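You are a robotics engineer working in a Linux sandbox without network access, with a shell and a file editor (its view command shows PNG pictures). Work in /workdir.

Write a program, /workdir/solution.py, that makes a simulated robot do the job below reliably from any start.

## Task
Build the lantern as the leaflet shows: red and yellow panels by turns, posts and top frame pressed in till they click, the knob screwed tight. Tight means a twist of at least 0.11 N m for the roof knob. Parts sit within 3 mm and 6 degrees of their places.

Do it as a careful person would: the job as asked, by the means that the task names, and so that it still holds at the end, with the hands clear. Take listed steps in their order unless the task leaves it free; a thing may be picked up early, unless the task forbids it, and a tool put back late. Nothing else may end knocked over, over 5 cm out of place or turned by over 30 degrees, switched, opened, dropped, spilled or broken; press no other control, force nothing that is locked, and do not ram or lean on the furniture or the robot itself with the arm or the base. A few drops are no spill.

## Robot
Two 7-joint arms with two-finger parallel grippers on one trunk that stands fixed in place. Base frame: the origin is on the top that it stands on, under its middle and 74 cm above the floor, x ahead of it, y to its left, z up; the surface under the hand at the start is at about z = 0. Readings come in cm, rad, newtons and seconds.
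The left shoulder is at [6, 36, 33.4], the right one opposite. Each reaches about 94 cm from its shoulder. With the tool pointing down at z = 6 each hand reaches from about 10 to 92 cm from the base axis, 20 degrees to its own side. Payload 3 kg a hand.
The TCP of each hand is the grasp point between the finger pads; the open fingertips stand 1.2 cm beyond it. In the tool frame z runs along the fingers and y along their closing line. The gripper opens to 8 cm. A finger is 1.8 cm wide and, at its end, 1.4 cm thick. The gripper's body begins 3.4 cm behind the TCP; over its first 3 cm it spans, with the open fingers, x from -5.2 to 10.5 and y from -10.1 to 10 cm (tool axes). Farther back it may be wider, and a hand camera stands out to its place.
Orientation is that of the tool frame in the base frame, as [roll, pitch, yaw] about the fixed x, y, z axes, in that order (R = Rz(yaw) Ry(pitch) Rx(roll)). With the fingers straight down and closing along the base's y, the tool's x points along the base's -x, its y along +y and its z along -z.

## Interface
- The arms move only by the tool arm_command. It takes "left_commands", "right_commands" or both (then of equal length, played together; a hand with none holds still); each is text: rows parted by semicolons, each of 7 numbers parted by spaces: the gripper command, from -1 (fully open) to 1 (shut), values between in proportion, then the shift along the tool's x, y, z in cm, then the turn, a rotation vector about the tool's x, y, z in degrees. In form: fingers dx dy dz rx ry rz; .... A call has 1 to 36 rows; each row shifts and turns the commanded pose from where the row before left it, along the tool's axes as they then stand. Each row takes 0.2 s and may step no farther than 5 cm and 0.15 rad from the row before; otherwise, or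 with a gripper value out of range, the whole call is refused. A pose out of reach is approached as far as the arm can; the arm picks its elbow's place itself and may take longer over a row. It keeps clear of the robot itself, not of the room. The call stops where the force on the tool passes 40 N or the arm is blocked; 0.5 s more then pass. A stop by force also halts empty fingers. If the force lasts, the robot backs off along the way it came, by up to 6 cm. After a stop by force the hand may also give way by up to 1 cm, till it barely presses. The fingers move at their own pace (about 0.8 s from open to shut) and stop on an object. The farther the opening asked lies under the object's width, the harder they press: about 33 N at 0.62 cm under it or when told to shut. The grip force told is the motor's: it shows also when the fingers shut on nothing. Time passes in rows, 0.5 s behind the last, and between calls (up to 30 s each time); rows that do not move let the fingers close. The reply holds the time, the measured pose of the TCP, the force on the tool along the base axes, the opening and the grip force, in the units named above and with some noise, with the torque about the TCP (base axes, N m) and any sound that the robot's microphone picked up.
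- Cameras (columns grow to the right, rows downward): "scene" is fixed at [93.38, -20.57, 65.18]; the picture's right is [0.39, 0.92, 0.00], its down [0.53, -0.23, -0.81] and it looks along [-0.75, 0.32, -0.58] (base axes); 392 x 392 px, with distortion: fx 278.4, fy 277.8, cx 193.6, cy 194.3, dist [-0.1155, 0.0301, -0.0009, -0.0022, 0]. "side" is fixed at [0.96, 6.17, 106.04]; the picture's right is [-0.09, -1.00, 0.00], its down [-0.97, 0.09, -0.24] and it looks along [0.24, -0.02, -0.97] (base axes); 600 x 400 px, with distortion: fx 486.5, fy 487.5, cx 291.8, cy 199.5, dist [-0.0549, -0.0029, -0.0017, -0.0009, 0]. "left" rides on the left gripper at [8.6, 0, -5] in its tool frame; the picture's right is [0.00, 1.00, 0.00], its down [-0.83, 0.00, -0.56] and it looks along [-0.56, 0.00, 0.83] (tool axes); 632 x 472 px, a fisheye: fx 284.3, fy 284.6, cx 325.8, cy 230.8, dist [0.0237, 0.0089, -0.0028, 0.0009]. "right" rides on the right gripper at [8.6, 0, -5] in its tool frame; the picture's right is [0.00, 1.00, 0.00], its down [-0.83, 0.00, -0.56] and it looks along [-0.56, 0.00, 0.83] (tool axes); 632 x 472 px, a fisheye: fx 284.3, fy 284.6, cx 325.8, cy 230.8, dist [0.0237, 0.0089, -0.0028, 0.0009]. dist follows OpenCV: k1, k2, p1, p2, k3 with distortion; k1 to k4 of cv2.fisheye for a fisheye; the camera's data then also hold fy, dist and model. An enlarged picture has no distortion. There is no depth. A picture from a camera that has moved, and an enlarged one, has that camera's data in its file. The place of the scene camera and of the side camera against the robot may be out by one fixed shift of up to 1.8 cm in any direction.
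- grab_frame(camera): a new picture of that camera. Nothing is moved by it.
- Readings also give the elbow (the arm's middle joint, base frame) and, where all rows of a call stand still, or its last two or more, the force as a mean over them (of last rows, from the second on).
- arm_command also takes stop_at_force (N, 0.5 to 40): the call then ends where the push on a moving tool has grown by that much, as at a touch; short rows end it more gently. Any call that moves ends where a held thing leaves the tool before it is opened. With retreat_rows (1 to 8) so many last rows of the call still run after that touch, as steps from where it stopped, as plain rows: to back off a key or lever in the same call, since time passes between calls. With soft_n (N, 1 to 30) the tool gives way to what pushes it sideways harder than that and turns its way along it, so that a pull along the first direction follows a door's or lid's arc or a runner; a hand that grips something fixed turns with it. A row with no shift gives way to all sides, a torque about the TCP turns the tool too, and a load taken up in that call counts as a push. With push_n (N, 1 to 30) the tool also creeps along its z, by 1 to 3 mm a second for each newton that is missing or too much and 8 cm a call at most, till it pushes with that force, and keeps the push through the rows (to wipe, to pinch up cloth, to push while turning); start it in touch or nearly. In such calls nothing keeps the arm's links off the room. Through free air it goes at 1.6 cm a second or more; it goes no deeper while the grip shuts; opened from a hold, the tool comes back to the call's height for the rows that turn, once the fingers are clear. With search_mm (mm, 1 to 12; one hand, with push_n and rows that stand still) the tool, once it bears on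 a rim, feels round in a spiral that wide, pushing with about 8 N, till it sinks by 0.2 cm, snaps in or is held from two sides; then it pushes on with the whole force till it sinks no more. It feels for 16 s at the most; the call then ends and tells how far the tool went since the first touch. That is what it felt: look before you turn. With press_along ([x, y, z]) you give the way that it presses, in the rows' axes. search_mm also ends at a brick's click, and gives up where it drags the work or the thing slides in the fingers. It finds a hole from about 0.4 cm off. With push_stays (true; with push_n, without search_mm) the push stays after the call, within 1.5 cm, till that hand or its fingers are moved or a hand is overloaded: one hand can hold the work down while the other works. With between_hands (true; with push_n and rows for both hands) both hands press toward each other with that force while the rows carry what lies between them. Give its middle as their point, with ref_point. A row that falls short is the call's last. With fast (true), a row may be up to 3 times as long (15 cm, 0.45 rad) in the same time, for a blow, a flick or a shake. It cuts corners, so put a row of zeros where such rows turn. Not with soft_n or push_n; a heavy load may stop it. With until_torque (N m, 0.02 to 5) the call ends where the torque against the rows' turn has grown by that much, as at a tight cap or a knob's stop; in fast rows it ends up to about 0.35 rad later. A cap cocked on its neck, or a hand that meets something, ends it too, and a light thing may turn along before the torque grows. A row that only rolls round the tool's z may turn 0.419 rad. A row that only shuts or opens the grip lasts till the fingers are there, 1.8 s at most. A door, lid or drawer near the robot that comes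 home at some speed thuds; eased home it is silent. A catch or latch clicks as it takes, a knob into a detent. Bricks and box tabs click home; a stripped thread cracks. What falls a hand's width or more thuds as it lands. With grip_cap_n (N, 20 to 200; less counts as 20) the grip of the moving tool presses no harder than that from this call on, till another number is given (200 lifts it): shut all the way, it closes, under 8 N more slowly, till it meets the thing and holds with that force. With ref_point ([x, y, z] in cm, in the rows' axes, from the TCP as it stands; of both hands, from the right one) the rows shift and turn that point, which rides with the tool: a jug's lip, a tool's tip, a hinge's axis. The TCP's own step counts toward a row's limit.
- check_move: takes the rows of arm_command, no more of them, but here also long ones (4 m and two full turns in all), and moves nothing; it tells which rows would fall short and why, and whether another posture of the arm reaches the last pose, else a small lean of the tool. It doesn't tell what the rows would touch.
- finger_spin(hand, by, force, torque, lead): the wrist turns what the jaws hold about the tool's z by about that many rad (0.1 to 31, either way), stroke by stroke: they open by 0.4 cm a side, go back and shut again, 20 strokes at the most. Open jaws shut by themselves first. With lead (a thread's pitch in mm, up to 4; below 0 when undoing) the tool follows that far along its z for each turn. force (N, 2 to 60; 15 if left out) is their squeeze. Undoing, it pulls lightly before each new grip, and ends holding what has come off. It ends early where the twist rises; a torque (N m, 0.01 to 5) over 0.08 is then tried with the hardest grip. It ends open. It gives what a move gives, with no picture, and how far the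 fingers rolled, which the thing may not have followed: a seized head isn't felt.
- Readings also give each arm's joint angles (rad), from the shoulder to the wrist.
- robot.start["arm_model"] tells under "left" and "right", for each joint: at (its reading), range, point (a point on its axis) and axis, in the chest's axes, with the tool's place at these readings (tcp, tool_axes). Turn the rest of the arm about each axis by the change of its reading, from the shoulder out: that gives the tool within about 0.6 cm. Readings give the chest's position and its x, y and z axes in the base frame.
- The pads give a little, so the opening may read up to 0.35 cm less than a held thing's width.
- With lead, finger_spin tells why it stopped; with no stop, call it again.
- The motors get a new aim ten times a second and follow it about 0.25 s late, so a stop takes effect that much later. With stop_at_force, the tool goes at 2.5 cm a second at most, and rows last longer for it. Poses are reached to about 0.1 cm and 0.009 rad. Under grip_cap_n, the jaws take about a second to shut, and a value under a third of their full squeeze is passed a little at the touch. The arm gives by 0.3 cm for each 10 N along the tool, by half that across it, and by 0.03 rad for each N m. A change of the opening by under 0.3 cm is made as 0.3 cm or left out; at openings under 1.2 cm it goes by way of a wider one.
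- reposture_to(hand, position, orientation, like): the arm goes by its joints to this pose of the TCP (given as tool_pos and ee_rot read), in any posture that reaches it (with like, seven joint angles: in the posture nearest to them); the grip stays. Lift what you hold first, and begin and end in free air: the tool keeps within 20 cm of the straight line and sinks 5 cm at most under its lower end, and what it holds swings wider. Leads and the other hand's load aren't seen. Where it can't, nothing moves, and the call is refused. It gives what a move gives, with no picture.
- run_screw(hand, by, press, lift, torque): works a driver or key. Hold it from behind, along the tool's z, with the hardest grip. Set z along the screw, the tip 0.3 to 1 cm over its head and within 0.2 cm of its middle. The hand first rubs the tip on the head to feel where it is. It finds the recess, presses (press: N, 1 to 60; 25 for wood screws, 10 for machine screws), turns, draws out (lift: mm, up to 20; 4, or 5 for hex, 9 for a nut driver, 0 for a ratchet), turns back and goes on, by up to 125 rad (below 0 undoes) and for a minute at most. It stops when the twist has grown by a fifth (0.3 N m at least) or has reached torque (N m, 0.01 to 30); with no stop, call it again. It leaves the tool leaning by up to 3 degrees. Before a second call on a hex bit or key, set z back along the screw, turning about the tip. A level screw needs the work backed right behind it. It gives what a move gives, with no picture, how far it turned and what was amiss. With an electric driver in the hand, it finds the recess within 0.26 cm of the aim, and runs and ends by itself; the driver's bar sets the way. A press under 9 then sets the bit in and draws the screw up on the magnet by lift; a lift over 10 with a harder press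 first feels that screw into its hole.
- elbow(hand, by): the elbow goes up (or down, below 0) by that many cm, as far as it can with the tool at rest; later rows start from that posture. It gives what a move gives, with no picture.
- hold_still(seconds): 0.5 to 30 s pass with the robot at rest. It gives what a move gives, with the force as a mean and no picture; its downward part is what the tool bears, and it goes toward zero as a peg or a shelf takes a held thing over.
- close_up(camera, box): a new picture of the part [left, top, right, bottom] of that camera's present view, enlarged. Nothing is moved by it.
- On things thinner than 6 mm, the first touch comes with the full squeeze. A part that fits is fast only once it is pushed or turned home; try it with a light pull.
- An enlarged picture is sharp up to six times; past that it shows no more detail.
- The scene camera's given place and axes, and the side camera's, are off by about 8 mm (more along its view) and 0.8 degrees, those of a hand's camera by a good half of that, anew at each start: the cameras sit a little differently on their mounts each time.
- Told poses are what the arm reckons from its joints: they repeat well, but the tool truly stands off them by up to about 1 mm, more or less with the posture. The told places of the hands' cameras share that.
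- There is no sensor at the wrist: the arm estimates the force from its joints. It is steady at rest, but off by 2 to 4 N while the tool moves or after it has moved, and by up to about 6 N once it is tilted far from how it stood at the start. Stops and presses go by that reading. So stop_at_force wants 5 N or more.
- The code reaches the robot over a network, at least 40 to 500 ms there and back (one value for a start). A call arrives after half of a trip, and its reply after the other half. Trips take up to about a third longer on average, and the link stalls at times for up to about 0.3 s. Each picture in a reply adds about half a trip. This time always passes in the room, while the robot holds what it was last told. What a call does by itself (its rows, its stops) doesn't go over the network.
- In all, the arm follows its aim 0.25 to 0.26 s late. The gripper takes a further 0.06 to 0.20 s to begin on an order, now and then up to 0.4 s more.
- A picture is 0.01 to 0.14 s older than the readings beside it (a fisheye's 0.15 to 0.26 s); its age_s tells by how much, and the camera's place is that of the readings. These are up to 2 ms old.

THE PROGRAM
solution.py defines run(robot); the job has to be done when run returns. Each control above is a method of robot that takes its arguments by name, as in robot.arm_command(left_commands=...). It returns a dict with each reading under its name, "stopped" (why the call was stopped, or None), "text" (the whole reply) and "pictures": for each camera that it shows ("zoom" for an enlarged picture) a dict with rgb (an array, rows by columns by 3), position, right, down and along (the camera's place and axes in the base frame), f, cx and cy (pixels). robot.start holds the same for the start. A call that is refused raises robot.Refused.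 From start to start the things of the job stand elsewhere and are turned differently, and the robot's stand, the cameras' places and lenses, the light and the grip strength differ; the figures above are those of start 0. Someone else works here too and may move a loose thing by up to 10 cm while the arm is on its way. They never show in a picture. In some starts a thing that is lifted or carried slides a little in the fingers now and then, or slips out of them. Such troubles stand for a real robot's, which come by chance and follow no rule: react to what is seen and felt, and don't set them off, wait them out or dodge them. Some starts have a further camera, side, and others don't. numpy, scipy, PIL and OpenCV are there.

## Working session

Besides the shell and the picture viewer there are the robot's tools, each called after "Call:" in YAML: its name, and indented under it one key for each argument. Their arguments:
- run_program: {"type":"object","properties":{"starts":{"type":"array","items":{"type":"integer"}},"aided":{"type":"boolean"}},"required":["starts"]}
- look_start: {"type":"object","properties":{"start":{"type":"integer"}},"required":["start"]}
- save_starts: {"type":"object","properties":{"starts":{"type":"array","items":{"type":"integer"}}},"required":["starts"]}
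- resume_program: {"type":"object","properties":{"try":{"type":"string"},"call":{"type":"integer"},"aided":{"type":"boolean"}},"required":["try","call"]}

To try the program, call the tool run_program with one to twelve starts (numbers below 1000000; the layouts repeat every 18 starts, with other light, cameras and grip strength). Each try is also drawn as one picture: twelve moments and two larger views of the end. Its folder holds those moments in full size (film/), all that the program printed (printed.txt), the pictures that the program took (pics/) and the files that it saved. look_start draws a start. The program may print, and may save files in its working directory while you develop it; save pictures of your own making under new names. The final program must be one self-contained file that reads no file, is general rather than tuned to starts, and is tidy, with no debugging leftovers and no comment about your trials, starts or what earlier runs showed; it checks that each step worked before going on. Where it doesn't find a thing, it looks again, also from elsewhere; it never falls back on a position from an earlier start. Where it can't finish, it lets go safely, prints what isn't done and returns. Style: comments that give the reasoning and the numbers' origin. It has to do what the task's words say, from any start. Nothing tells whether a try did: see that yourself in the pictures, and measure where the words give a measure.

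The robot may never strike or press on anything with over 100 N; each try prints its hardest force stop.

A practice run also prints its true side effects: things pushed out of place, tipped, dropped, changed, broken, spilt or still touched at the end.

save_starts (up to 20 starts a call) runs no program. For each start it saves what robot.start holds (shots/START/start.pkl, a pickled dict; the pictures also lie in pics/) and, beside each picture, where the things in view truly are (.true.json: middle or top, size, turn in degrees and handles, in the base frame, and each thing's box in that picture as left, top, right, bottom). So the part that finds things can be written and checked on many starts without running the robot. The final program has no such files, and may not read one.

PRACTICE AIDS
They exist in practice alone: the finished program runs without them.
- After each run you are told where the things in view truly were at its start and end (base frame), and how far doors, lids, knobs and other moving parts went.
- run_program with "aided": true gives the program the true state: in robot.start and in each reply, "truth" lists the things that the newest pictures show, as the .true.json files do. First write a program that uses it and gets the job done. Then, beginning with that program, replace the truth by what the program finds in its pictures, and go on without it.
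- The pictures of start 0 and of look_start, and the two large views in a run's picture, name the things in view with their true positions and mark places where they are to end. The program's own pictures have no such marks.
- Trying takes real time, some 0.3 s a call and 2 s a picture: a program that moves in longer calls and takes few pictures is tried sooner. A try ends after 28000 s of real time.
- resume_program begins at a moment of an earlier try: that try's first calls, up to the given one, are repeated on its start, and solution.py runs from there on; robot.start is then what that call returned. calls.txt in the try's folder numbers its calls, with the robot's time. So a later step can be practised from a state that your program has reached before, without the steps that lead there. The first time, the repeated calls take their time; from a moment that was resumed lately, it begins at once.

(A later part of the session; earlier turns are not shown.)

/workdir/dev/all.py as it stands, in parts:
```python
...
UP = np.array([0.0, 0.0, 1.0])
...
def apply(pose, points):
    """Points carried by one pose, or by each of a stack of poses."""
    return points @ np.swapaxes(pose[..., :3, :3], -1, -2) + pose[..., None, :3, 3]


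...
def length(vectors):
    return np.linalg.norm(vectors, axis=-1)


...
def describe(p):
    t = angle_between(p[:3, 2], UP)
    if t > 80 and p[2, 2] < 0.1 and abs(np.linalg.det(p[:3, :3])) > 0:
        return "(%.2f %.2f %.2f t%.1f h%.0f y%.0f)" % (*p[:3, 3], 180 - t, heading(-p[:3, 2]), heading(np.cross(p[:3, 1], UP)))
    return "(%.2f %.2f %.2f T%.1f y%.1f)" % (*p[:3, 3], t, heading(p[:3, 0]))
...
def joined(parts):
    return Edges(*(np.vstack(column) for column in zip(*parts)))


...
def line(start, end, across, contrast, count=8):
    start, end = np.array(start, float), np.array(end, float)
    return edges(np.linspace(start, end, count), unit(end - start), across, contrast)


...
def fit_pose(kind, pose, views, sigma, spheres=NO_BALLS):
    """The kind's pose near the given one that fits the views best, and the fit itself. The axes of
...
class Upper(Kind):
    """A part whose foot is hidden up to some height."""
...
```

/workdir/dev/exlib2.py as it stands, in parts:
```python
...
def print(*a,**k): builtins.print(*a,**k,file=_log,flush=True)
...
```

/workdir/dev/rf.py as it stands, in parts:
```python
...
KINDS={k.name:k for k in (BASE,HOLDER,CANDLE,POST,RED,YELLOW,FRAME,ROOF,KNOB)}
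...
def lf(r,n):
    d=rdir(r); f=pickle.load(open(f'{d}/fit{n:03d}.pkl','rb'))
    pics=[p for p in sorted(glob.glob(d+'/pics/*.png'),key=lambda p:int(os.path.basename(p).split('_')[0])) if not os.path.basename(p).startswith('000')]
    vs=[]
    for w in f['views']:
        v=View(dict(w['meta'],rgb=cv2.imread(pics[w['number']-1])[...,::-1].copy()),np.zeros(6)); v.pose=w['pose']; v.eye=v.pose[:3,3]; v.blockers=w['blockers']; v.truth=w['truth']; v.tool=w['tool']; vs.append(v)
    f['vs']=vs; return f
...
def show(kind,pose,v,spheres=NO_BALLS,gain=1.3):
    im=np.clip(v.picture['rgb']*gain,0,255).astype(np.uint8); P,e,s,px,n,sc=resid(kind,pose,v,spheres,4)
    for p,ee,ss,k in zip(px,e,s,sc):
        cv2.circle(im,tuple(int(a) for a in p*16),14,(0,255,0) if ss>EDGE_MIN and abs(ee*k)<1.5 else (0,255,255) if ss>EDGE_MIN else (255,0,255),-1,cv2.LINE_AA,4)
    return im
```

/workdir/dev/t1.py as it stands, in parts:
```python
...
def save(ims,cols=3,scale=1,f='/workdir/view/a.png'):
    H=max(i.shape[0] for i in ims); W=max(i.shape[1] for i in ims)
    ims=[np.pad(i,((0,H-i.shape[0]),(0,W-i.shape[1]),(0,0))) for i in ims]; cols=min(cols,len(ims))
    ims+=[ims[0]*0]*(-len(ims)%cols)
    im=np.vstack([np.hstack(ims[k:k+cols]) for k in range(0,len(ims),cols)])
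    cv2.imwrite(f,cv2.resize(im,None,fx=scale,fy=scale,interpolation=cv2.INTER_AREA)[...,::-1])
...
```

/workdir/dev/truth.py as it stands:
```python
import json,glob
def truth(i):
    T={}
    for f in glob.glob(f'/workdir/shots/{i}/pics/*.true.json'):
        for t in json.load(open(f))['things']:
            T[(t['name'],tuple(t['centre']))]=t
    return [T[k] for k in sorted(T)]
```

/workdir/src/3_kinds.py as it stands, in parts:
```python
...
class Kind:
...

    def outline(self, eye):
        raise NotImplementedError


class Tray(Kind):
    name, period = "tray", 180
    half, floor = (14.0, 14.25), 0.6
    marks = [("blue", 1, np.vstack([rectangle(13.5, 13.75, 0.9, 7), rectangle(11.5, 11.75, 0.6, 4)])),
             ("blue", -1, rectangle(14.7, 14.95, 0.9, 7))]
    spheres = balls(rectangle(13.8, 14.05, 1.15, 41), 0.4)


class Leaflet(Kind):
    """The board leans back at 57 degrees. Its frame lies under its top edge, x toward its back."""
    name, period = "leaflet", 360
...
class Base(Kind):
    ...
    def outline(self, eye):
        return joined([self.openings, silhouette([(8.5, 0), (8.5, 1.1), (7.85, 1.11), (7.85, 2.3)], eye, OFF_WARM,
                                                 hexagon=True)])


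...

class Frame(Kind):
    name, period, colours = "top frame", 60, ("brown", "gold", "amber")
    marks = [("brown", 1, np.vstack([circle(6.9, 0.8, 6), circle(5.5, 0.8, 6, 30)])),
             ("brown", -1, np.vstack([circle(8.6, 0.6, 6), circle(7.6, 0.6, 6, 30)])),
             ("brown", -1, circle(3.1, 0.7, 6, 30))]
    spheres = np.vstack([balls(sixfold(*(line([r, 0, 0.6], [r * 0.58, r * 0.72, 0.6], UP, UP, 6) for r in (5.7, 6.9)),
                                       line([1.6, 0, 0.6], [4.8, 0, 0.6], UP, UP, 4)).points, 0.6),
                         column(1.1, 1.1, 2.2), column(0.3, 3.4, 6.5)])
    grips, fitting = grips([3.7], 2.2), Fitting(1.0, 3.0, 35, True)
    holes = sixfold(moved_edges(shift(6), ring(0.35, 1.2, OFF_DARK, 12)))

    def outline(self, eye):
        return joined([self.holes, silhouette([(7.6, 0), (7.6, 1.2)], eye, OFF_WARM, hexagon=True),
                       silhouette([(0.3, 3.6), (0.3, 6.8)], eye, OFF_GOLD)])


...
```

```bash
cd /workdir; cat src/7_*
```

```text
# ------------------------------------------------------------------------------------------------
# Looking
# ------------------------------------------------------------------------------------------------

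SEEN = 0.3          # colour score; true finds reach 0.35 to 0.9
CONFIRMED = 0.45    # share of edges; true fits reach 0.65 to 0.95

# Tool poses (x, y, z, yaw) from which the left camera overlooks the table; the right one's are
# their mirror images. The first three are always taken; the others serve a wider search.
OUTLOOKS = [(38, 34, 36, -15), (38, 29, 36, -90), (34, 24, 36, -175),
            (32, 10, 30, -180), (36, 52, 34, -150), (50, 36, 34, 0)]


def around(point, radius=13):
    """The area in which a thing is sought first: it may have been moved by 10 cm."""
    return [(middle - radius, middle + radius) for middle in point[:2]]


class Eyes:
    """Finds and measures things with the hand cameras, and keeps the table up to date."""

    def __init__(self, arms, table, planner):
        self.arms, self.table, self.planner = arms, table, planner

    def robot_parts(self, arm):
        """What of the robot may stand in this arm's pictures, besides its own fingers."""
        return np.vstack([PEDESTALS, MAST] + [other.spheres for other in self.arms if other is not arm])

    def glance(self, arm, load=NO_BALLS):
        view = arm.glance(np.vstack([self.robot_parts(arm), load]))
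        if arm.table is not None:
            view.colours = colour_maps(view, arm.table)
        return view

    def zoom(self, arm, spheres, margin=0.5):
        corners = spheres[:, None, :3] + (spheres[:, None, 3:] + margin) * np.vstack([np.eye(3), -np.eye(3)])
        view = arm.zoom(corners.reshape(-1, 3), self.robot_parts(arm))
        view.colours = colour_maps(view, arm.table)
        return view

    def measure(self, kind, pose, views, sigma, without, load=NO_BALLS):
        """Fits a pose, leaving out the edges that the load and all things but one hide."""
        spheres = np.vstack([self.table.spheres(without), load])
        spheres = spheres[length(spheres[:, :3] - pose[:3, 3]) < 35] * [1, 1, 1, 0.85]
        found, fit = fit_pose(kind, pose, views, sigma, spheres)
        overlay(kind, pose, found, fit, views, sigma, spheres)  #DEV
        return found, fit

    def outlook(self, arm, x, y, z, yaw):
        self.planner.go(arm, shift(x, y * arm.side, z) @ downward(yaw * arm.side))
        arm.rest()
        return self.glance(arm)

    def survey(self):
        """Finds everything, and calibrates the cameras on the way."""
        for arm in self.arms:
            arm.follow([raised(arm.pose, max(0, 37 - arm.pose[2, 3]))])
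        views = {}
        for arm in self.arms:
            views[arm] = [self.outlook(arm, *place) for place in OUTLOOKS[:3]]
            arm.table = table_chroma(views[arm])
            for view in views[arm]:
                view.colours = colour_maps(view, arm.table)
        every = [view for arm in self.arms for view in views[arm]]
        self.find_large_things(every)
        for arm in reversed(self.arms):
            self.calibrate(arm)
            for view in views[arm]:
                view.remount(arm.mount)
        base = self.table.lantern.pose
        self.find_large_things(every)
        self.table.lantern.pose, self.table.lantern.known = base, True
        self.table.read_racks(every)
        for kind in (HOLDER, KNOB, CANDLE):
            pose, score = self.table.find(kind, every, rests=kind.rests[:2 if kind is KNOB else 1])
            note("found", kind.name, describe(pose), score)  #DEV
            self.table.things.append(Thing(kind, pose))

    def find_large_things(self, views):
        """The trays lie to either side and the leaflet at the back, all squarely to the robot."""
        self.table.things, square, base = [], (-10, 0, 10), Lantern()
        for kind, area, yaws in ((TRAY, [(15, 55), (0, 55)], square), (TRAY, [(15, 55), (-55, 0)], square),
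                                 (LEAFLET, [(50, 90), (-30, 30)], square), (ROOF, Table.AREA, None),
                                 (base, Table.AREA, None), (FRAME, Table.AREA, None)):
            pose, score = self.table.find(kind, views, area, kind.rests[:1], yaws)
            note("found", kind.name, describe(pose), score)  #DEV
            if score < SEEN / 2:
                raise Setback(f"the {kind.name} wasn't found")
            self.table.things.append(Thing(kind, pose))
        self.table.lantern = self.table.of(base)[0]

    def calibrate(self, arm):
        """Finds how the camera truly sits on the hand, from the base seen from four sides.

        The base's height is known. A mount error moves the base's apparent place round with the
        hand's yaw, and the far picture tells an error of angle from one of place."""
        base, views, apparent = self.table.lantern, [], []
        for yaw, height, aside in ((-180, 20, (2, 0)), (-90, 14, (0, 0)), (-90, 34, (0, 22)), (0, 17, (-3, 0))):
            x, y = base.pose[:2, 3]
            self.planner.go(arm, shift(x + aside[0], y + aside[1] * arm.side, height) @ downward(yaw * arm.side))
            arm.rest()
            view = self.zoom(arm, base.spheres, 1.5)
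            pose, _ = self.table.search(BASE, [view], base).refine(base.pose[None], spread(0.8, 0.5, 0, 3))
            pose, fit = self.measure(BASE, pose, [view], spread(0.4, 0.8, 0.5, 2), base)
            if fit.share < CONFIRMED:
                raise Setback("the base isn't where it was seen")
            views.append(view)
            apparent.append(pose)

        def placing(values, view):
            return (inverse(view.told @ nudged(np.eye(4), values[:6]))
                    @ nudged(base.pose, [*values[6:8], 0, 0, 0, values[8]]))

        def misses(values):
            holes = circle(6, 2.25, 6)
            return np.concatenate([values / doubt] + [
                (view.pixels(apply(placing(values, view), holes)) - view.project(apply(pose, holes))).ravel()
                for view, pose in zip(views, apparent)])

        doubt = np.r_[spread(0.6, 0.6, 0.5, 0.5), 2, 2, 0.1]
        rough = least_squares(misses, np.zeros(9)).x
        fit = fit_edges(BASE, views, lambda step, view: placing(rough + step, view),
                        np.r_[spread(0.1, 0.1, 0.25, 0.25), 0.1, 0.1, 0.01])
        values = rough + fit.step
        note("mount", arm.name, values, fit.share, fit.doubt)  #DEV
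        if fit.share < 0.65:
            raise Setback("the base moved while the camera was calibrated")
        arm.mount = values[:6]
        base.pose = nudged(base.pose, [*values[6:8], 0, 0, 0, values[8]])

    def inspect(self, thing):
        """Measures a thing from two sides, and notes whether it is there. Returns the whole pictures."""
        kind, wholes, zooms = thing.kind, [], []
        for _ in range(2):
            arm = self.planner.go_and_see(thing, zooms)
            arm.rest()
            wholes.append(self.glance(arm))
            pose, score = self.table.find(kind, wholes, around(thing.middle), without=[thing])
            note("inspect", kind.name, describe(pose), score)  #DEV
            if score < SEEN / 2:
                return wholes
            thing.found_at(pose)
            zooms.append(self.zoom(arm, thing.spheres, 1.5))
        search = self.table.search(kind, zooms, thing)
        level, _ = search.refine(thing.pose[None], spread(0.3, 0, 0, 5))
        fits = [self.measure(kind, level @ twin, zooms, spread(0.3, 0.08, 0.7, 5), thing)
                for twin in (STANDING, *kind.twins)]
        pose, fit = max(fits, key=lambda entry: entry[1].count * (1 if entry[0][2, 2] > -0.5 else 0.9))
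        if fit.share < 0.7:
            # It may lie on a rim or on another thing.
            askew, _ = search.refine(pose[None], spread(0.5, 0.6, 8, 8), 10)
            askew, better = self.measure(kind, askew, zooms, spread(0.3, 0.3, 4, 4), thing)
            if better.share > fit.share + 0.15:
                pose, fit = askew, better
        thing.pose = pose
        thing.known = fit.share > CONFIRMED and search.scores(pose[None])[0] > SEEN / 2
        return wholes

    def locate(self, thing):
        """Looks where the thing should be, then over the whole table from more and more places."""
        places = [(arm, place) for place in OUTLOOKS for arm in self.arms]
        places.sort(key=lambda entry: entry[0].side * thing.middle[1] < 0)
        views = self.inspect(thing)
        while not thing.known:
            if not places:
                raise Unfinished(f"the {thing.kind.name} can't be found")
            views += [self.outlook(arm, *place) for arm, place in places[:3]]
            del places[:3]
            pose, score = self.table.find(thing.kind, views, without=[thing])
            note("search", thing.kind.name, describe(pose), score)  #DEV
            if score > SEEN:
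                thing.found_at(pose)
                views += self.inspect(thing)

    def sight_loose(self, arm, thing):
        """A last look before the grip: the thing's pose as this arm's own camera has it."""
        kind = thing.kind
        view = self.zoom(arm, thing.spheres, 1.0)
        if self.table.racked(thing):
            # It can lean a little in its stand, a panel only sideways.
            sigma = np.r_[0.35, 0.35, 0.05, np.radians([1.5, 0.3 if kind.period else 1.5, 1.5])]
            pose, fit = self.measure(Upper(kind, 1.7), thing.pose, [view], sigma, thing)
        else:
            pose, fit = self.measure(kind, thing.pose, [view], spread(0.25, 0.05, 0.5, 2), thing)
        if fit.share < CONFIRMED:
            raise Setback(f"the {kind.name} isn't where it was")
        return pose

    def sight_hold(self, arm, kind, hold):
        """The held part's pose in the tool frame. The jaws centre it, but it may have slid along them."""
        tool, fits = arm.pose, []
        view = self.zoom(arm, moved_balls(tool @ hold, kind.spheres))
        for sigma in (np.r_[0.12, 0.06, 0.1, np.radians([0.4, 1.2, 1.5])],
                      np.r_[0.5, 0.06, 0.6, np.radians([0.4, 6, 4])]):
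            fit = fit_edges(kind, [view], lambda step, _: inverse(view.pose) @ tool @ nudged(STANDING, step) @ hold,
                            sigma)
            fits.append((fit.share, nudged(STANDING, fit.step) @ hold))
            overlay(kind, tool @ hold, tool @ fits[-1][1], fit, [view], sigma, NO_BALLS, "hold")  #DEV
            if fit.share > 0.8:
                break
        tight, wide = fits[0], fits[-1]
        return wide[1] if wide[0] > max(tight[0] + 0.08, CONFIRMED) else tight[1]

    def sight_lantern(self, arm, held, load):
        """Measures the lantern afresh, since it stands loose and each push may shift it."""
        lantern = self.table.lantern
        spheres = lantern.spheres
        view = self.zoom(arm, spheres[spheres[:, 2] > lantern.kind.shown[0][1][2, 3]])
        pose, fit = self.measure(lantern.kind, lantern.pose, [view], spread(0.2, 0.08, 0.2, 1.5), held, load)
        lantern.known = fit.share > CONFIRMED and fit.count > 25
        if not lantern.known:
            pose, score = self.table.find(lantern.kind, [self.glance(arm, load)], around(lantern.middle),
                                          without=[lantern, held])
            note("lantern?", describe(pose), score)  #DEV
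            if score < SEEN:
                return
        lantern.found_at(pose)

    def sight_seated(self, arm, thing):
        """The pose of a part that has been let go in its seat, or None if it isn't there."""
        kind, sunk = thing.kind, thing.kind.fitting.depth * (thing.pose[2, 3] < BASE.top)
        sigma = np.r_[0.1, 0.05, 0.1, np.radians([3, 0.3, 0.5])] if kind.period else spread(0.12, 0.25, 1, 1)
        pose, fit = self.measure(Upper(kind, sunk), thing.pose, [self.zoom(arm, thing.spheres)], sigma, thing)
        return pose if fit.share > CONFIRMED and length(pose[:3, 3] - thing.pose[:3, 3]) < 0.6 else None


# ------------------------------------------------------------------------------------------------
# Handling
# ------------------------------------------------------------------------------------------------

class Builder:
    def __init__(self, robot):
        self.link, self.table = Link(robot), Table()
        self.arms = [Arm(self.link, "left"), Arm(self.link, "right")]
        self.planner = Planner(self.arms, self.table)
        self.eyes = Eyes(self.arms, self.table, self.planner)
        self.held = None        # the way of the part that is in a hand

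    def pick(self, thing, way):
        """Takes the thing up. Its pose stays that of the place it came from."""
        arm, kind = way.arm, thing.kind
        arm.fingers = -1.0
        look = raised(way.tool, LOOK_HEIGHT)
        # From right above its grip, a panel would be seen edge-on.
        self.planner.go(arm, self.planner.aside(arm, look, 5) if way.width < 0.5 else look)
        arm.rest()
        pose = self.eyes.sight_loose(arm, thing)
        tool = pose @ inverse(thing.pose) @ way.tool
        thing.pose = pose
        if self.table.racked(thing):
            self.table.remember_stand(thing)
        arm.fingers = 1 - way.opening / 4
        arm.follow([raised(tool, LOOK_HEIGHT), raised(tool, 4.5)], stop_at_force=12)
        arm.settle(raised(tool, 4.5), 0.08)
        arm.follow([tool], stop_at_force=12)
        if length(arm.pose[:3, 3] - tool[:3, 3]) > 0.35:
            raise Setback(f"the hand met something on its way to the {kind.name}")
        arm.settle(tool, 0.08)
        off = (inverse(arm.pose) @ tool)[:3, 3] * [1, 0, 1]
        arm.set_width(0)
        note("gripped", kind.name, arm.width, off)  #DEV
        if not max(0.12, way.width - 0.45) < arm.width < way.width + 0.5:
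            arm.set_width(way.opening)
            raise Setback(f"the {kind.name} wasn't caught")
        thing.pose = tool @ way.hold
        self.held = way._replace(hold=shift(*off) @ way.hold)

    def check_hold(self, thing):
        """Raises a setback if the part has slipped out. It is then sought under the hand."""
        way, kind = self.held, thing.kind
        if way.arm.width < 0.5 * way.width:
            self.held, middle = None, kind.spheres[:, :3].mean(0, keepdims=True)
            drift = apply(way.arm.pose @ way.hold, middle) - apply(kind.rests[-1], middle)
            thing.pose = shift(*drift[0, :2]) @ kind.rests[-1]
            raise Setback(f"the {kind.name} slipped out")

    def carry(self, thing, goal):
        arm = self.held.arm
        try:
            if length(arm.pose[:2, 3] - goal[:2, 3]) < 5 and length(step_between(arm.pose, goal)[3:]) < 0.15:
                arm.follow([raised(arm.pose, goal[2, 3] - arm.pose[2, 3]), goal])
            else:
                self.planner.travel(arm, goal, (thing, self.held.hold))
            arm.rest()
        finally:
            self.check_hold(thing)

    def aim(self, thing):
        """Hovers by the goal, and measures both the part in the fingers and the lantern."""
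        arm, kind, lantern = self.held.arm, thing.kind, self.table.lantern
        for attempt in range(3):
            way = self.held
            hover = raised(way.goal, kind.fitting.hover) @ inverse(way.hold)
            if way.seat is not None and kind in (FRAME, ROOF):
                # These hide the lantern under them, so it is sighted past their side.
                hover = self.planner.aside(arm, raised(hover, 2), 15 + 2 * attempt, thing)
            elif way.seat is not None and way.width < 0.5:
                # A panel's dark foot shows against the table, but not against the slot and the posts.
                hover = shift(*4 * unit((way.goal - lantern.pose)[:3, 3] * [1, 1, 0])) @ hover
            self.carry(thing, hover)
            self.held = way = way._replace(hold=self.eyes.sight_hold(arm, kind, way.hold))
            if way.seat is None:
                return
            self.eyes.sight_lantern(arm, thing, moved_balls(arm.pose @ way.hold, kind.spheres))
            self.held = way._replace(goal=lantern.pose @ way.seat)
            if lantern.known:
                return
        raise Setback("the lantern can't be made out")

    def lower(self, thing, dither):
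        """Lowers the part by feel and presses it home; returns whether it got there."""
        way, fitting, clicks = self.held, thing.kind.fitting, self.link.clicks
        arm, tool = way.arm, shift(*dither) @ way.goal @ inverse(way.hold)
        depth = fitting.depth if way.seat is not None else 1.6 * self.table.is_stand(thing.kind, way.goal)

        def above():
            self.check_hold(thing)
            return arm.pose[2, 3] - tool[2, 3]

        def home():
            return self.link.clicks > clicks if fitting.clicks and way.seat is not None else abs(above()) < 0.3

        if length(arm.pose[:2, 3] - tool[:2, 3]) > 1.5:
            arm.follow([raised(tool, above())])
        if fitting.hover > depth + 3:
            arm.settle(raised(tool, fitting.hover - 0.5), 0.05)
        if not arm.follow([raised(tool, depth + 0.4)], stop_at_force=8):
            arm.settle(raised(tool, depth + 0.4))
            arm.follow([raised(tool, -0.8)], stop_at_force=8)
        note(" touch", above(), step_between(tool, arm.pose)[:2], arm.reading("contact_force"))  #DEV
        if not home() and -0.3 < above() < depth - 0.12:
            # It has found the chamfer, so a firm push can only bring it home.
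            arm.follow([raised(arm.pose, -above() - 1.5)], stop_at_force=fitting.force)
            arm.rest()
            note(" pressed", above(), step_between(tool, arm.pose)[:2], arm.reading("contact_force"), self.link.clicks)  #DEV
        return home()

    def put(self, thing, seats):
        """Brings the held part to its goal and lets go. After two misses it aims a little aside, by
        about the width of the chamfers, each time another way."""
        arm, kind = self.held.arm, thing.kind
        for dither in [np.zeros(3), np.zeros(3), *circle(0.13, 0, 4, 45)]:
            self.aim(thing)
            if not self.planner.still_fits(thing, self.held):
                self.held = self.planner.choose_again(thing, self.held, seats) or self.held
                self.aim(thing)
            if self.lower(thing, dither):
                break
        else:
            raise Setback(f"the {kind.name} doesn't go in")
        way, tool = self.held, arm.pose
        if kind is KNOB and way.seat is not None:
            way = self.screw(way)
        thing.pose = way.goal
        self.let_go(way)
        if way.seat is None:
            thing.known = self.table.racked(thing)
            thing.set_down += 1
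        else:
            if not kind.fitting.clicks:
                self.verify(thing, way, tool)
            self.table.things.remove(thing)
            self.table.lantern.kind = Lantern((*self.table.lantern.kind.parts, (kind, way.seat)))

    def let_go(self, way):
        arm, self.held = way.arm, None
        if way.width < 0.5:
            # A panel tips over against its slot's wall from 1.6 degrees on. Jaws that open by only
            # 0.16 cm a side keep it under that till it has come to rest.
            arm.set_width(0.62)
            self.link.call("hold_still", seconds=1)
            arm.follow([raised(arm.pose, height) for height in np.arange(0.5, 3.1, 0.5)])
        else:
            arm.set_width(min(OPEN, way.width + 2 * FINGER_ROOM))
            arm.follow([raised(arm.pose, 3)], stop_at_force=12)
        arm.fingers = -1.0 if way.width > 2 else arm.fingers
        arm.follow([raised(arm.pose, LOOK_HEIGHT - 3)])

    def verify(self, thing, way, tool):
        """Looks whether a part that doesn't click sits in its place. A panel that leans is taken
        again with the tool pose it went in with, which sets it upright."""
        arm, panel, missed = way.arm, way.width < 0.5, 0
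        for _ in range(4):
            arm.fingers, look = -1.0, raised(tool, LOOK_HEIGHT)
            if panel or missed:
                arm.follow([self.planner.aside(arm, look, 5 + 2 * missed, thing)])
            arm.rest()
            pose = self.eyes.sight_seated(arm, thing)
            if pose is None:
                missed += 1
                if missed == 2:
                    raise Setback(f"the {thing.kind.name} hasn't stayed in its place")
            elif panel and angle_between(pose[:3, 2], UP) > 2:
                note("  LEANS")  #DEV
                arm.fingers = 1 - 2.4 / 4       # its top may be 0.7 cm aside
                arm.follow([look])
                arm.settle(raised(tool, 4))
                if not arm.follow([tool], stop_at_force=8):
                    arm.set_width(0)
                self.let_go(way)
            else:
                return

    def screw(self, way):
        """Spins the knob down its thread and twists it tight; returns the way with its new seat."""
        arm, start = way.arm, way.arm.pose
        for _ in range(8):
            reply = self.link.call("finger_spin", hand=arm.name, by=10, force=20, torque=0.16, lead=1)
            note(" spin", arm.pose[:3, 3] - start[:3, 3], reply["stopped"], reply["fingers rolled"], arm.reading("wrist_torque"), arm.width, arm.reading("joint angles")[6])  #DEV
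            arm.fingers = 1 - (way.width + 1.2) / 4
            arm.follow([raised(start, arm.pose[2, 3] - start[2, 3])])
            if reply["stopped"]:
                break
        else:
            raise Setback("the knob doesn't get tight")
        arm.set_width(0)
        for k in range(3):
            arm.follow([arm.pose @ turn("z", 13)], push_n=18)
            note(" twist", describe(arm.pose), arm.reading("wrist_torque"), arm.reading("contact_force"), arm.width)  #DEV
        seat = raised(way.seat, -0.64)
        return way._replace(seat=seat, goal=self.table.lantern.pose @ seat)

    def put_back(self, thing):
        """Frees the hand by the one way that is sure to be open: back to where the part came from."""
        self.held = self.held._replace(goal=thing.pose, seat=None)
        try:
            self.put(thing, [])
        except Setback as setback:
            if self.held:
                raise Unfinished(str(setback))

    def install(self, kind, seats):
        """Puts one more part of this kind into one of the seats."""
        lantern = self.table.lantern
        free = [seat for seat in seats if not lantern.kind.has(kind, seat)]
        for _ in range(10):
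            # Taking the farthest first frees the racks' far places for those that need a new grip.
            thing = max(self.table.of(kind), key=lambda t: (not self.table.racked(t) or t.set_down > 0, t.pose[0, 3]))
            note("=====", kind.name, describe(thing.pose), self.link.readings["clock"], "call", self.link.count); checkpoint(self)  #DEV
            try:
                for stray in (lantern, thing):
                    if not stray.known:
                        self.eyes.locate(stray)
                self.pick(thing, self.planner.choose(thing, free))
                self.put(thing, free)
                if thing not in self.table.things:
                    return
            except Setback as setback:
                print(f"Trying again: {setback}.")
                note("SETBACK", setback)  #DEV
                if self.held:
                    self.put_back(thing)
                thing.known = False
        raise Unfinished(f"the {kind.name} couldn't be put in")

    def survey(self):
        for _ in range(4):
            try:
                return self.eyes.survey()
            except Setback as setback:
                print(f"Looking again: {setback}.")
                note("SETBACK", setback)  #DEV
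        raise Unfinished("the parts can't be made out")

    def missing(self):
        """The names of the parts that aren't in yet."""
        built = self.table.lantern.kind if self.table.lantern else Lantern()
        return [kind.name for kind, seats in STEPS for seat in seats if not built.has(kind, seat)]

    def finish(self):
        """Sets down whatever is still held, by feel, and takes both hands away."""
        if self.held:
            arm = self.held.arm
            arm.follow([raised(arm.pose, -arm.pose[2, 3])], stop_at_force=6)
            self.let_go(self.held)
        try:
            self.planner.use(None)
        except Setback as setback:
            print(f"The hands stay where they are: {setback}.")


def run(robot):
    builder = Builder(robot)
    try:
        builder.survey()
        for kind, seats in STEPS:
            for _ in seats:
                builder.install(kind, seats)
        print("The lantern is built.")
    except Unfinished as reason:
        print(f"Stopped, as {reason}. Not put in: {', '.join(builder.missing())}.")
    builder.finish()
```

```bash
cd /workdir; cat src/0_dev.txt dev/build.py dev/lg.py dev/rf.py dev/t8.py; nproc; free -g
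```

```text
import pickle as _pickle, time as _time
_LOG = open("log.txt", "w"); _T0 = _time.time(); _N = [0]; _FITS = []
np.set_printoptions(precision=3, suppress=True, linewidth=200)
def note(*a):
    print("%4.0f" % (_time.time() - _T0), *[round(float(v), 3) if isinstance(v, (float, np.floating)) else v for v in a], file=_LOG, flush=True)
def describe(p):
    t = angle_between(p[:3, 2], UP)
    if t > 80 and p[2, 2] < 0.1 and abs(np.linalg.det(p[:3, :3])) > 0:
        return "(%.2f %.2f %.2f t%.1f h%.0f y%.0f)" % (*p[:3, 3], 180 - t, heading(-p[:3, 2]), heading(np.cross(p[:3, 1], UP)))
    return "(%.2f %.2f %.2f T%.1f y%.1f)" % (*p[:3, 3], t, heading(p[:3, 0]))
def overlay(kind, prior, pose, fit, views, sigma, spheres, tag=""):
    _N[0] += 1
    note("  fit#%d" % _N[0], kind.name, tag, describe(pose), "step", fit.step[:3].round(2), np.degrees(fit.step[3:6]).round(1), "share %.2f n%d" % (fit.share, fit.count), "dbt", fit.doubt[:3].round(2))
    ims = []
    for v in views:
        im = v.picture["rgb"].copy()
        e = kind.outline(apply(inverse(pose), v.eye[None])[0]); P = apply(pose, e.points)
        for p, h in zip(v.project(P), hidden(v.eye, P, np.vstack([spheres, v.blockers]))):
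            if abs(p).max() < 3000: cv2.circle(im, tuple(int(a) for a in p * 16), 14, (255, 0, 255) if h else (0, 255, 0), -1, cv2.LINE_AA, 4)
        ims.append(im)
    cv2.imwrite("fit%03d.jpg" % _N[0], np.hstack(ims)[..., ::-1], [cv2.IMWRITE_JPEG_QUALITY, 85])
    _FITS.append(dict(n=_N[0], kind=kind.name, tag=tag, prior=prior, pose=pose, sigma=sigma, spheres=spheres.astype(np.float32),
                      parts=[(k.name, s) for k, s in getattr(kind, "parts", [])],
                      views=[dict(number=v.number, pose=v.pose, told=v.told, blockers=v.blockers.astype(np.float32), truth=v.truth, tool=v.tool, meta={k: x for k, x in v.picture.items() if k != "rgb"}) for v in views]))
    _pickle.dump(_FITS[-1], open("fit%03d.pkl" % _N[0], "wb"))
    t = views[-1].truth
    if t and tag == "" and kind.name == "lantern": note("      lean", [(o["name"][:4], o["tilt"]) for o in t if "panel" in o["name"] and length(np.array(o["centre"][:2]) - pose[:2, 3]) < 7], [(o["centre"], o["yaw"]) for o in t if "base" in o["name"]])
    if t and kind.name != "lantern":
        m = apply(pose, np.array([[0, 0, {"post": 6.05, "candle": 3.5, "candle holder": 1.4, "base": 1.2, "roof": 2.3, "knob": 1.9, "top frame": 3.4}.get(kind.name, 5.5)]]))[0]
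        b = min(t, key=lambda o: length(np.array(o["centre"]) - m))
        note("      truth", b["name"], "err", (m - b["centre"]).round(2), "tilt", b["tilt"], "yaw", b["yaw"])
def checkpoint(b):
    t = b.table
    _pickle.dump(dict(things=[(x.kind.name, x.pose.tolist(), bool(x.known), x.set_down) for x in t.things], parts=[(k.name, p.tolist()) for k, p in t.lantern.kind.parts],
                      stands={k.name: np.array(v).tolist() for k, v in t.stands.items()}, arms=[(a.mount.tolist(), a.table.tolist(), a.fingers, a in b.planner.busy) for a in b.arms],
                      readings={k: np.array(v).tolist() for k, v in b.link.readings.items() if k.startswith(("left_", "right_", "clock"))}, count=b.link.count), open("cp%04d.pkl" % b.link.count, "wb"))
import glob,sys,pickle,re
# build.py [final | resume RUN CALL | extra.py]
a=sys.argv[1:]; dev=a[:1]!=['final']
parts=[open(f).read() for f in sorted(glob.glob('/workdir/src/*.py'))]
if dev: parts.insert(1,open('/workdir/src/0_dev.txt').read())
s='\n'.join(p.strip('\n')+'\n\n' for p in parts).rstrip('\n')+'\n'
if not dev: s=''.join(l for l in s.splitlines(True) if '#DEV' not in l)
if a[:1]==['resume']:
    d=glob.glob('/workdir/runs/'+a[1]+'*')[0]; cp=pickle.load(open(f'{d}/cp{int(a[2]):04d}.pkl','rb'))
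    pic=pickle.load(open('/workdir/shots/0/start.pkl','rb'))
    s+='''
_CP = %r
def _restore(robot):
    K = {k.name: k for k in (TRAY, LEAFLET, BASE, HOLDER, CANDLE, POST, RED, YELLOW, FRAME, ROOF, KNOB)}
    start = dict(_CP["readings"]); start.update(robot.start); start["pictures"] = {h: robot.grab_frame(camera=h)["pictures"][h] for h in ("left", "right")}
    class R:
        def __getattr__(s, n): return start if n == "start" else getattr(robot, n)
    b = Builder(R()); t = b.table; b.link.count = _CP["count"] + 2; b.link.pictures = 2
    K["lantern"] = Lantern(tuple((K[n], np.array(p)) for n, p in _CP["parts"]))
    for n, p, known, sd in _CP["things"]:
        t.things.append(Thing(K[n], np.array(p), known)); t.things[-1].set_down = sd
    t.lantern = t.of(K["lantern"])[0]; t.stands = {K[n]: list(np.array(v)) for n, v in _CP["stands"].items()}; t.stands[YELLOW] = t.stands[RED]
    b.planner.busy = set()
    for arm, (m, c, f, busy) in zip(b.arms, _CP["arms"]):
        arm.mount, arm.table, arm.fingers = np.array(m), np.array(c), f
        if busy: b.planner.busy.add(arm)
    return b
def run(robot):
    b = _restore(robot); left = %d
    try:
        for kind, seats in STEPS:
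            for _ in range(b.missing().count(kind.name)):
                if left: b.install(kind, seats); left -= 1
    except Unfinished as r: print("Stopped", r)
    b.finish()
'''%(cp,int(a[3]) if len(a)>3 and a[3].isdigit() else 99)
if a and a[-1].endswith('.py'): s+=open(a[-1]).read()
open('/workdir/solution.py','w').write(s); compile(s,'solution.py','exec'); print(len(s.splitlines()),'lines')
import sys,re,glob
# lg.py run [from] [to] [-a]: compact log
a=[x for x in sys.argv[1:] if x!='-a']; full='-a' in sys.argv
d=sorted(glob.glob('/workdir/runs/'+a[0]+'*'))[0]; L=open(d+'/log.txt').read().splitlines()
i=next((k for k,l in enumerate(L) if len(a)>1 and re.search(a[1],l)),0)
j=next((k for k,l in enumerate(L) if k>i and len(a)>2 and re.search(a[2],l)),len(L))
out=[]
for l in L[i:j]:
    if not full and re.search(r'settle |travel',l): continue
    l=re.sub(r'step \[.*\] share','sh',l); l=re.sub(r'dbt.*','',l)
    l=re.sub(r"stopped in row (\d+) \(\w+ hand\): the force on the tool changed by as much[^']*",r'F\1',l).replace('arm_command ','')
    l=re.sub(r' +',' ',l)
    if ' truth ' in l: out[-1]+=re.sub(r'.*err','err',l); continue
    if re.search(r"! \d+ \['F\d+'\]",l): continue
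    out.append(l[:230])
print('\n'.join(out))
exec(open('/workdir/dev/t1.py').read())
KINDS={k.name:k for k in (BASE,HOLDER,CANDLE,POST,RED,YELLOW,FRAME,ROOF,KNOB)}
def rdir(r): return glob.glob('/workdir/runs/%03d_*'%r)[0] if isinstance(r,int) else glob.glob('/workdir/runs/'+r)[0]
def lf(r,n):
    d=rdir(r); f=pickle.load(open(f'{d}/fit{n:03d}.pkl','rb'))
    pics=[p for p in sorted(glob.glob(d+'/pics/*.png'),key=lambda p:int(os.path.basename(p).split('_')[0])) if not os.path.basename(p).startswith('000')]
    vs=[]
    for w in f['views']:
        v=View(dict(w['meta'],rgb=cv2.imread(pics[w['number']-1])[...,::-1].copy()),np.zeros(6)); v.pose=w['pose']; v.eye=v.pose[:3,3]; v.blockers=w['blockers']; v.truth=w['truth']; v.tool=w['tool']; vs.append(v)
    f['vs']=vs; return f
def resid(kind,pose,v,spheres=NO_BALLS,reach=8):
    "per point: local point, residual in cm (outward +), strength"
    m=kind.outline(apply(inverse(pose),v.eye[None])[0]); P=apply(pose,m.points)
    ok=v.inside(v.project(P))&~hidden(v.eye,P,np.vstack([spheres,v.blockers])); m=chosen(m,ok)
    px,ah,ou=(v.project(apply(pose,m.points+.01*d)) for d in (0,m.along,m.across))
    n=unit((ah-px)[:,::-1]*[1,-1]); n*=np.sign(((ou-px)*n).sum(1))[:,None]
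    r=edge_responses(v,px,n,m.contrast,reach,kind.signed); k=r.argmax(1)
    sc=v.picture['f']/length(apply(pose,m.points)-v.eye)
    return m.points,(k*.5-reach)/sc,r.max(1),px,n,sc
def show(kind,pose,v,spheres=NO_BALLS,gain=1.3):
    im=np.clip(v.picture['rgb']*gain,0,255).astype(np.uint8); P,e,s,px,n,sc=resid(kind,pose,v,spheres,4)
    for p,ee,ss,k in zip(px,e,s,sc):
        cv2.circle(im,tuple(int(a) for a in p*16),14,(0,255,0) if ss>EDGE_MIN and abs(ee*k)<1.5 else (0,255,255) if ss>EDGE_MIN else (255,0,255),-1,cv2.LINE_AA,4)
    return im
exec(open('/workdir/dev/t1.py').read())
# planner dry run with a fake robot
W=pickle.load(open('/workdir/dev/worlds.pkl','rb')); TR=pickle.load(open('/workdir/dev/truth.pkl','rb'))
K={k.name:k for k in (TRAY,LEAFLET,BASE,HOLDER,CANDLE,POST,RED,YELLOW,FRAME,ROOF,KNOB)}
class R: 
    start=pickle.load(open('/workdir/shots/0/start.pkl','rb'))
Arm.reaches=lambda s,p:True
Planner.use=lambda s,a:None
_note=note
def note(*a):
    if a[0]=='WAY': _note(*a)
def world(l):
    b=Builder(R()); tb=b.table; tb.things=[Thing(K[n],p,K[n] in (POST,RED,YELLOW)) for n,p in W[l]]
    tb.lantern=tb.of(BASE)[0]; tb.lantern.kind=Lantern()
    tb.of(CANDLE)[0].pose=tpose(TR[l]['battery candle'][0])
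    sl=[t.pose for t in tb.of(RED)+tb.of(YELLOW)]; tb.stands={POST:[t.pose for t in tb.of(POST)],RED:sl,YELLOW:sl}
    return b
def dry(b,kind,seats):
    tb=b.table
    for rep in range(5):
        th=max(tb.of(kind),key=lambda t:(not tb.racked(t) or t.set_down>0,t.pose[0,3]))
        free=[s for s in seats if not tb.lantern.kind.has(kind,s)]
        print('%-8s'%kind.name[:8],end='')
        try: w=b.planner.choose(th,free); seat=w.seat
        except Setback as e: print('FAIL',e,describe(th.pose)); seat=free[0]
        if seat is not None:
            tb.things.remove(th); tb.lantern.kind=Lantern((*tb.lantern.kind.parts,(kind,seat))); return
        th.pose=w.goal; th.set_down+=1
        if kind is KNOB and w.goal[2,2]>.8: th.pose=shift(*w.goal[:2,3],tb.floor(w.goal[None,:3,3])[0])
if __name__=='__main__':
  for l in map(int,sys.argv[1:]):
    b=world(l); print('LAYOUT',l)
    for kind,seats in STEPS:
        for _ in seats: dry(b,kind,seats)
2
               total        used        free      shared  buff/cache   available
Mem:               3           0           3           0           0           3
Swap:              0           0           0
```

```bash
cd /workdir; python3 - <<'E'
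import re
p='src/3_kinds.py'; s=open(p).read()
old=s[s.index("    def outline(self, eye):\n        off_rim = (-0.3"):s.index("class Frame(Kind)")]
new='''    def outline(self, eye):
        if abs(eye[1]) > 1.5:
            # The painted field in its dark rim shows the same whatever stands behind the panel.
            y, onto_rim = 0.15 * np.sign(eye[1]), (-0.8, -0.2, 0.0)
            return joined([line([x, y, 1.8], [x, y, 10.4], [np.sign(x), 0, 0], onto_rim, 20) for x in (-1.94, 1.94)]
                          + [line([-1.6, y, z], [1.6, y, z], way * UP, onto_rim, 10) for z, way in ((1.45, -1), (10.72, 1))])
        # Held by its faces, it shows the camera only the near side of its rim.
        x, off_rim = 2.2 * np.sign(eye[0]), (-0.3, 0.7, 0.3)
        return joined([part for way in (-1, 1) for part in (
            line([x, 0.15 * way, 0.3], [x, 0.15 * way, 10.7], [0, way, 0], off_rim, 18),
            line([x, -0.05, 5.5 + 5.5 * way], [x, 0.05, 5.5 + 5.5 * way], way * UP, off_rim, 10))])


'''
s=s.replace(old,new); open(p,'w').write(s)
E
cat dev/t1.py; grep -n "fit#" runs/026_start16/log.txt | grep panel | cut -c1-200; grep -n "fit#" runs/023_start16/log.txt | grep panel | cut -c1-200
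```

```text
import sys,glob,pickle,time
import os
_p=[open(f).read() for f in sorted(glob.glob('/workdir/src/*.py'))]; _p.insert(1,open('/workdir/src/0_dev.txt').read().replace('open("log.txt", "w")','sys.stdout'))
open('/workdir/dev/all.py','w').write(''.join(_p)); exec(compile(''.join(_p),'/workdir/dev/all.py','exec'))
np.set_printoptions(precision=3,suppress=True,linewidth=170)
def rundir(l): return glob.glob(f'/workdir/runs/00[89]_start{l+18}')[0]
def ld(f,m=np.zeros(6)):
    d=pickle.load(open(f,'rb')); v=View(d['pic'],m); v.S=d['S']; v.hand=d['hand']; v.truth=d.get('truth') or d['S'].get('truth')
    v.tool=shift(*v.S[v.hand+'_tool_pos']); v.tool[:3,:3]=Rotation.from_euler('xyz',v.S[v.hand+'_ee_rot']).as_matrix(); return v
def draw(v,kind,pose,gain=1.3):
    im=np.clip(v.picture['rgb']*gain,0,255).astype(np.uint8)
    e=kind.outline(apply(inverse(pose),v.eye[None])[0])
    for p in v.project(apply(pose,e.points)):
        if abs(p).max()<5000: cv2.circle(im,tuple(int(a) for a in p*16),14,(0,255,0),-1,cv2.LINE_AA,4)
    return im
def save(ims,cols=3,scale=1,f='/workdir/view/a.png'):
    H=max(i.shape[0] for i in ims); W=max(i.shape[1] for i in ims)
    ims=[np.pad(i,((0,H-i.shape[0]),(0,W-i.shape[1]),(0,0))) for i in ims]; cols=min(cols,len(ims))
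    ims+=[ims[0]*0]*(-len(ims)%cols)
    im=np.vstack([np.hstack(ims[k:k+cols]) for k in range(0,len(ims),cols)])
    cv2.imwrite(f,cv2.resize(im,None,fx=scale,fy=scale,interpolation=cv2.INTER_AREA)[...,::-1])
sys.path.insert(0,'/workdir/dev')
from truth import truth
def tpose(t): return shift(*t['centre'][:2],t['foot_top_z'][0])@turn('z',t['yaw'])
import os
CAL=pickle.load(open('/workdir/dev/cal.pkl','rb')) if os.path.exists('/workdir/dev/cal.pkl') else None
def sv(l,n): return ld(f'{rundir(l)}/{n}.pkl',CAL[l,n[0]][0])
def rect(v,T,xs,ys,step=2,gain=1.4):
    from geo import grid
    P=apply(T,np.stack([*np.meshgrid(xs,ys),np.zeros((len(ys),len(xs)))],-1))
    u=v.project(P).astype(np.float32)
    return grid(cv2.remap(v.picture['rgb'],u[...,0],u[...,1],cv2.INTER_CUBIC),xs,ys,step,gain)
266: 390   fit#41 red panel  (43.69 35.67 0.58 T1.6 y91.3) step [ 0.05 -0.32 -0.02] [ 1.6 -0.  -0.8] share 0.96 n50 dbt [0.07 0.06 0.05]
272: 402   fit#42 red panel hold (29.77 -0.15 14.68 T0.4 y88.3) step [-0.    0.04 -0.  ] [0.  0.3 1. ] share 1.00 n56 dbt [0.08 0.04 0.07]
282: 422   fit#44 red panel  (33.76 -0.26 1.26 T3.6 y89.0) step [-0.08  0.02  0.03] [-3.7 -0.1 -0.1] share 0.24 n13 dbt [0.07 0.04 0.09]
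284: 425   fit#45 red panel  (33.76 -0.19 1.22 T1.7 y89.1) step [-0.01  0.01 -0.01] [-1.8  0.1  0. ] share 0.43 n23 dbt [0.05 0.04 0.09]
292: 438   fit#46 red panel  (32.03 2.79 -0.02 T0.3 y116.7) step [-0.36  0.01 -0.02] [ 0.2 -0.2  6.5] share 0.39 n22 dbt [0.15 0.16 0.08]
294: 438   fit#47 red panel  (31.87 2.87 12.10 t0.2 h99 y116) step [ 0.23 -0.13 -0.  ] [-0.  -0.2  5.8] share 0.36 n26 dbt [0.13 0.13 0.08]
296: 438   fit#48 red panel  (33.32 1.75 12.93 t22.8 h-31 y116) step [-0.13  0.11 -0.2 ] [-6.8  1.1 -0.2] share 0.28 n25 dbt [0.06 0.06 0.13]
307: 472   fit#49 red panel  (32.46 1.11 -0.03 T0.5 y68.2) step [-0.23 -0.35 -0.03] [ 0.3 -0.4  5.9] share 0.62 n33 dbt [0.14 0.15 0.07]
309: 472   fit#50 red panel  (32.46 1.24 12.07 t0.2 h135 y63) step [ 0.11  0.3  -0.03] [ 0.2 -0.1  0.7] share 0.62 n37 dbt [0.12 0.06 0.06]
311: 473   fit#51 red panel  (33.02 0.48 12.28 t13.5 h-60 y52) step [-0.64 -0.08  0.39] [ 5.9 -4.7  1.9] share 0.44 n30 dbt [0.05 0.06 0.1 ]
319: 485   fit#52 red panel  (50.19 19.11 0.73 t90.0 h13 y77) step [-0.05 -0.29 -0.02] [ 0.  -0.  -5.3] share 0.11 n6 dbt [0.13 0.15 0.08]
321: 485   fit#53 red panel  (38.51 16.21 0.75 t90.0 h-149 y170) step [1.04 0.18 0.  ] [-0.  -0.  12.1] share 0.25 n16 dbt [0.1  0.12 0.08]
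323: 485   fit#54 red panel  (37.09 15.78 -0.68 T68.8 y118.7) step [-0.21 -0.1  -0.  ] [ 0.8 -0.6 -2.1] share 0.07 n5 dbt [0.12 0.15 0.26]
246: 345   fit#45 red panel  (43.69 35.72 0.59 T1.4 y91.2) step [ 0.3  -0.14 -0.01] [ 1.4  0.  -0.3] share 0.92 n48 dbt [0.07 0.06 0.05]
252: 355   fit#46 red panel hold (29.93 -0.20 14.80 T0.2 y89.3) step [-0.01  0.03 -0.01] [0.  0.  0.8] share 1.00 n56 dbt [0.08 0.04 0.07]
265: 374   fit#48 red panel  (33.84 0.00 1.00 T3.5 y90.1) step [ 0.16  0.   -0.22] [-0.   3.4 -0. ] share 0.83 n10 dbt [0.14 0.15 0.24]
275: 390   fit#49 red panel  (30.94 35.31 0.60 T1.3 y92.1) step [ 0.22  0.01 -0.  ] [-1.3 -0.   0.6] share 1.00 n52 dbt [0.07 0.06 0.05]
281: 399   fit#50 red panel hold (43.61 -8.03 14.70 T0.3 y30.1) step [-0.01  0.   -0.01] [0.  0.2 0.1] share 0.96 n54 dbt [0.08 0.04 0.06]
293: 415   fit#52 red panel  (41.42 -4.67 1.24 T0.1 y30.0) step [0. 0. 0.] [0. 0. 0.] share 0.00 n0 dbt [0.15 0.15 0.25]
300: 426   fit#53 red panel  (26.69 35.25 0.59 T0.6 y91.3) step [ 0.27  0.06 -0.01] [ 0.6  0.  -0.2] share 1.00 n52 dbt [0.06 0.06 0.05]
308: 438   fit#54 red panel hold (43.40 7.68 14.61 T0.3 y-30.1) step [0.   0.02 0.01] [-0.1  0.1  0.3] share 0.84 n47 dbt [0.09 0.04 0.06]
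315: 450   fit#56 red panel  (41.48 4.30 1.23 T1.1 y-30.0) step [ 0.01 -0.06 -0.01] [ 1.2  0.1 -0.1] share 0.85 n11 dbt [0.14 0.13 0.24]
321: 458   fit#57 yellow panel  (47.90 35.81 0.58 T1.4 y91.3) step [ 0.27 -0.15 -0.02] [-1.4  0.1 -0.2] share 0.98 n51 dbt [0.07 0.06 0.05]
328: 466   fit#58 yellow panel hold (34.27 7.75 14.51 T0.6 y29.2) step [0.04 0.04 0.05] [-0.   0.1  0.9] share 0.98 n55 dbt [0.08 0.04 0.07]
341: 481   fit#60 yellow panel hold (34.47 7.80 14.76 T0.5 y29.8) step [-0.02  0.01 -0.  ] [-0.  -0.1  0.3] share 0.98 n55 dbt [0.08 0.04 0.07]
356: 499   fit#62 yellow panel  (36.59 4.39 0.99 T3.4 y30.2) step [ 0.15 -0.   -0.22] [-0.   3.3 -0. ] share 0.83 n10 dbt [0.14 0.15 0.24]
361: 502   fit#63 yellow panel  (39.48 35.56 0.59 T1.6 y91.4) step [ 0.25 -0.13 -0.01] [ 1.6  0.  -0.1] share 1.00 n52 dbt [0.07 0.06 0.05]
367: 510   fit#64 yellow panel hold (34.60 -8.10 14.85 T0.6 y150.4) step [ 0.   -0.01  0.02] [ 0.1 -0.2 -0.3] share 0.86 n48 dbt [0.08 0.04 0.07]
377: 524   fit#66 yellow panel  (36.29 -4.58 1.01 T3.5 y150.3) step [ 0.16  0.   -0.22] [0.  3.5 0. ] share 0.83 n10 dbt [0.14 0.15 0.24]
383: 531   fit#67 yellow panel  (35.11 35.43 0.61 T1.6 y91.9) step [0.23 0.04 0.01] [1.6 0.  0.4] share 0.98 n51 dbt [0.07 0.06 0.05]
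390: 540   fit#68 yellow panel hold (48.02 -0.18 14.76 T0.4 y89.7) step [-0.02  0.03 -0.  ] [-0.1 -0.2  0.6] share 1.00 n56 dbt [0.09 0.04 0.06]
400: 555   fit#70 yellow panel  (44.03 -0.29 1.03 T3.2 y90.2) step [-0.15  0.02 -0.22] [-0.4 -3.3 -0.1] share 0.92 n11 dbt [0.14 0.13 0.23]
```

```bash
cd /workdir; cat > /tmp/a.py <<'E'
exec(open('/workdir/dev/rf.py').read())
ims=[]
for r,ns in (('026_start16',(41,44,45)),(23,(45,49,53,57,63,67))):
  for n in ns:
    f=lf(r,n); k=KINDS[f['kind']]; seated=f['prior'][2,3]>1
    kk=Upper(k,1.2 if seated else 1.7)
    pose,fit=fit_pose(kk,f['prior'],f['vs'],f['sigma'],f['spheres'])
    t=f['vs'][0].truth; m=apply(pose,np.array([[0,0,5.5]]))[0]; b=min(t,key=lambda o:length(np.array(o['centre'])-m))
    print(r,n,describe(pose),'old',describe(f['pose']),'share %.2f n%d'%(fit.share,fit.count),fit.doubt.round(3),'err',(m-b['centre']).round(2),b['tilt'],b['yaw'])
    ims.append(show(kk,pose,f['vs'][0],f['spheres']))
save(ims,3,0.6)
E
python3 /tmp/a.py
```

```text
026_start16 41 (43.67 35.63 0.60 T1.7 y91.7) old (43.69 35.67 0.58 T1.6 y91.3) share 1.00 n50 [0.081 0.06  0.049 0.005 0.005 0.007] err [ 0.13 -0.06 -0.01] 1 -88.0
026_start16 44 (33.78 -0.18 1.19 T0.2 y89.6) old (33.76 -0.26 1.26 T3.6 y89.0) share 0.98 n59 [0.051 0.027 0.081 0.003 0.005 0.006] err [ 0.16 -0.08 -0.02] 0 -90.0
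026_start16 45 (33.77 -0.19 1.18 T0.1 y89.6) old (33.76 -0.19 1.22 T1.7 y89.1) share 1.00 n60 [0.045 0.031 0.074 0.004 0.004 0.006] err [ 0.16 -0.09 -0.02] 0 -90.0
23 45 (43.67 35.69 0.59 T1.5 y91.6) old (43.69 35.72 0.59 T1.4 y91.2) share 1.00 n50 [0.079 0.06  0.049 0.005 0.005 0.007] err [ 0.11 -0.   -0.01] 1 -88.0
23 49 (30.95 35.31 0.60 T1.4 y91.9) old (30.94 35.31 0.60 T1.3 y92.1) share 1.00 n50 [0.084 0.066 0.049 0.006 0.005 0.007] err [-0.08  0.01 -0.  ] 1 -88.0
23 53 (26.71 35.25 0.60 T0.5 y91.6) old (26.69 35.25 0.59 T0.6 y91.3) share 1.00 n50 [0.068 0.064 0.049 0.006 0.005 0.007] err [-0.14  0.05 -0.  ] 0 -88.0
23 57 (47.87 35.78 0.60 T1.3 y91.8) old (47.90 35.81 0.58 T1.4 y91.3) share 1.00 n50 [0.072 0.066 0.049 0.006 0.005 0.007] err [ 0.05 -0.02 -0.  ] 1 -88.0
23 63 (39.47 35.55 0.60 T1.6 y91.8) old (39.48 35.56 0.59 T1.6 y91.4) share 1.00 n50 [0.079 0.061 0.049 0.005 0.005 0.007] err [ 0.13 -0.04 -0.01] 2 -88.0
23 67 (35.12 35.41 0.60 T1.5 y91.8) old (35.11 35.43 0.61 T1.6 y91.9) share 1.00 n50 [0.085 0.061 0.049 0.005 0.005 0.007] err [-0.03 -0.07  0.  ] 2 -88.0
```

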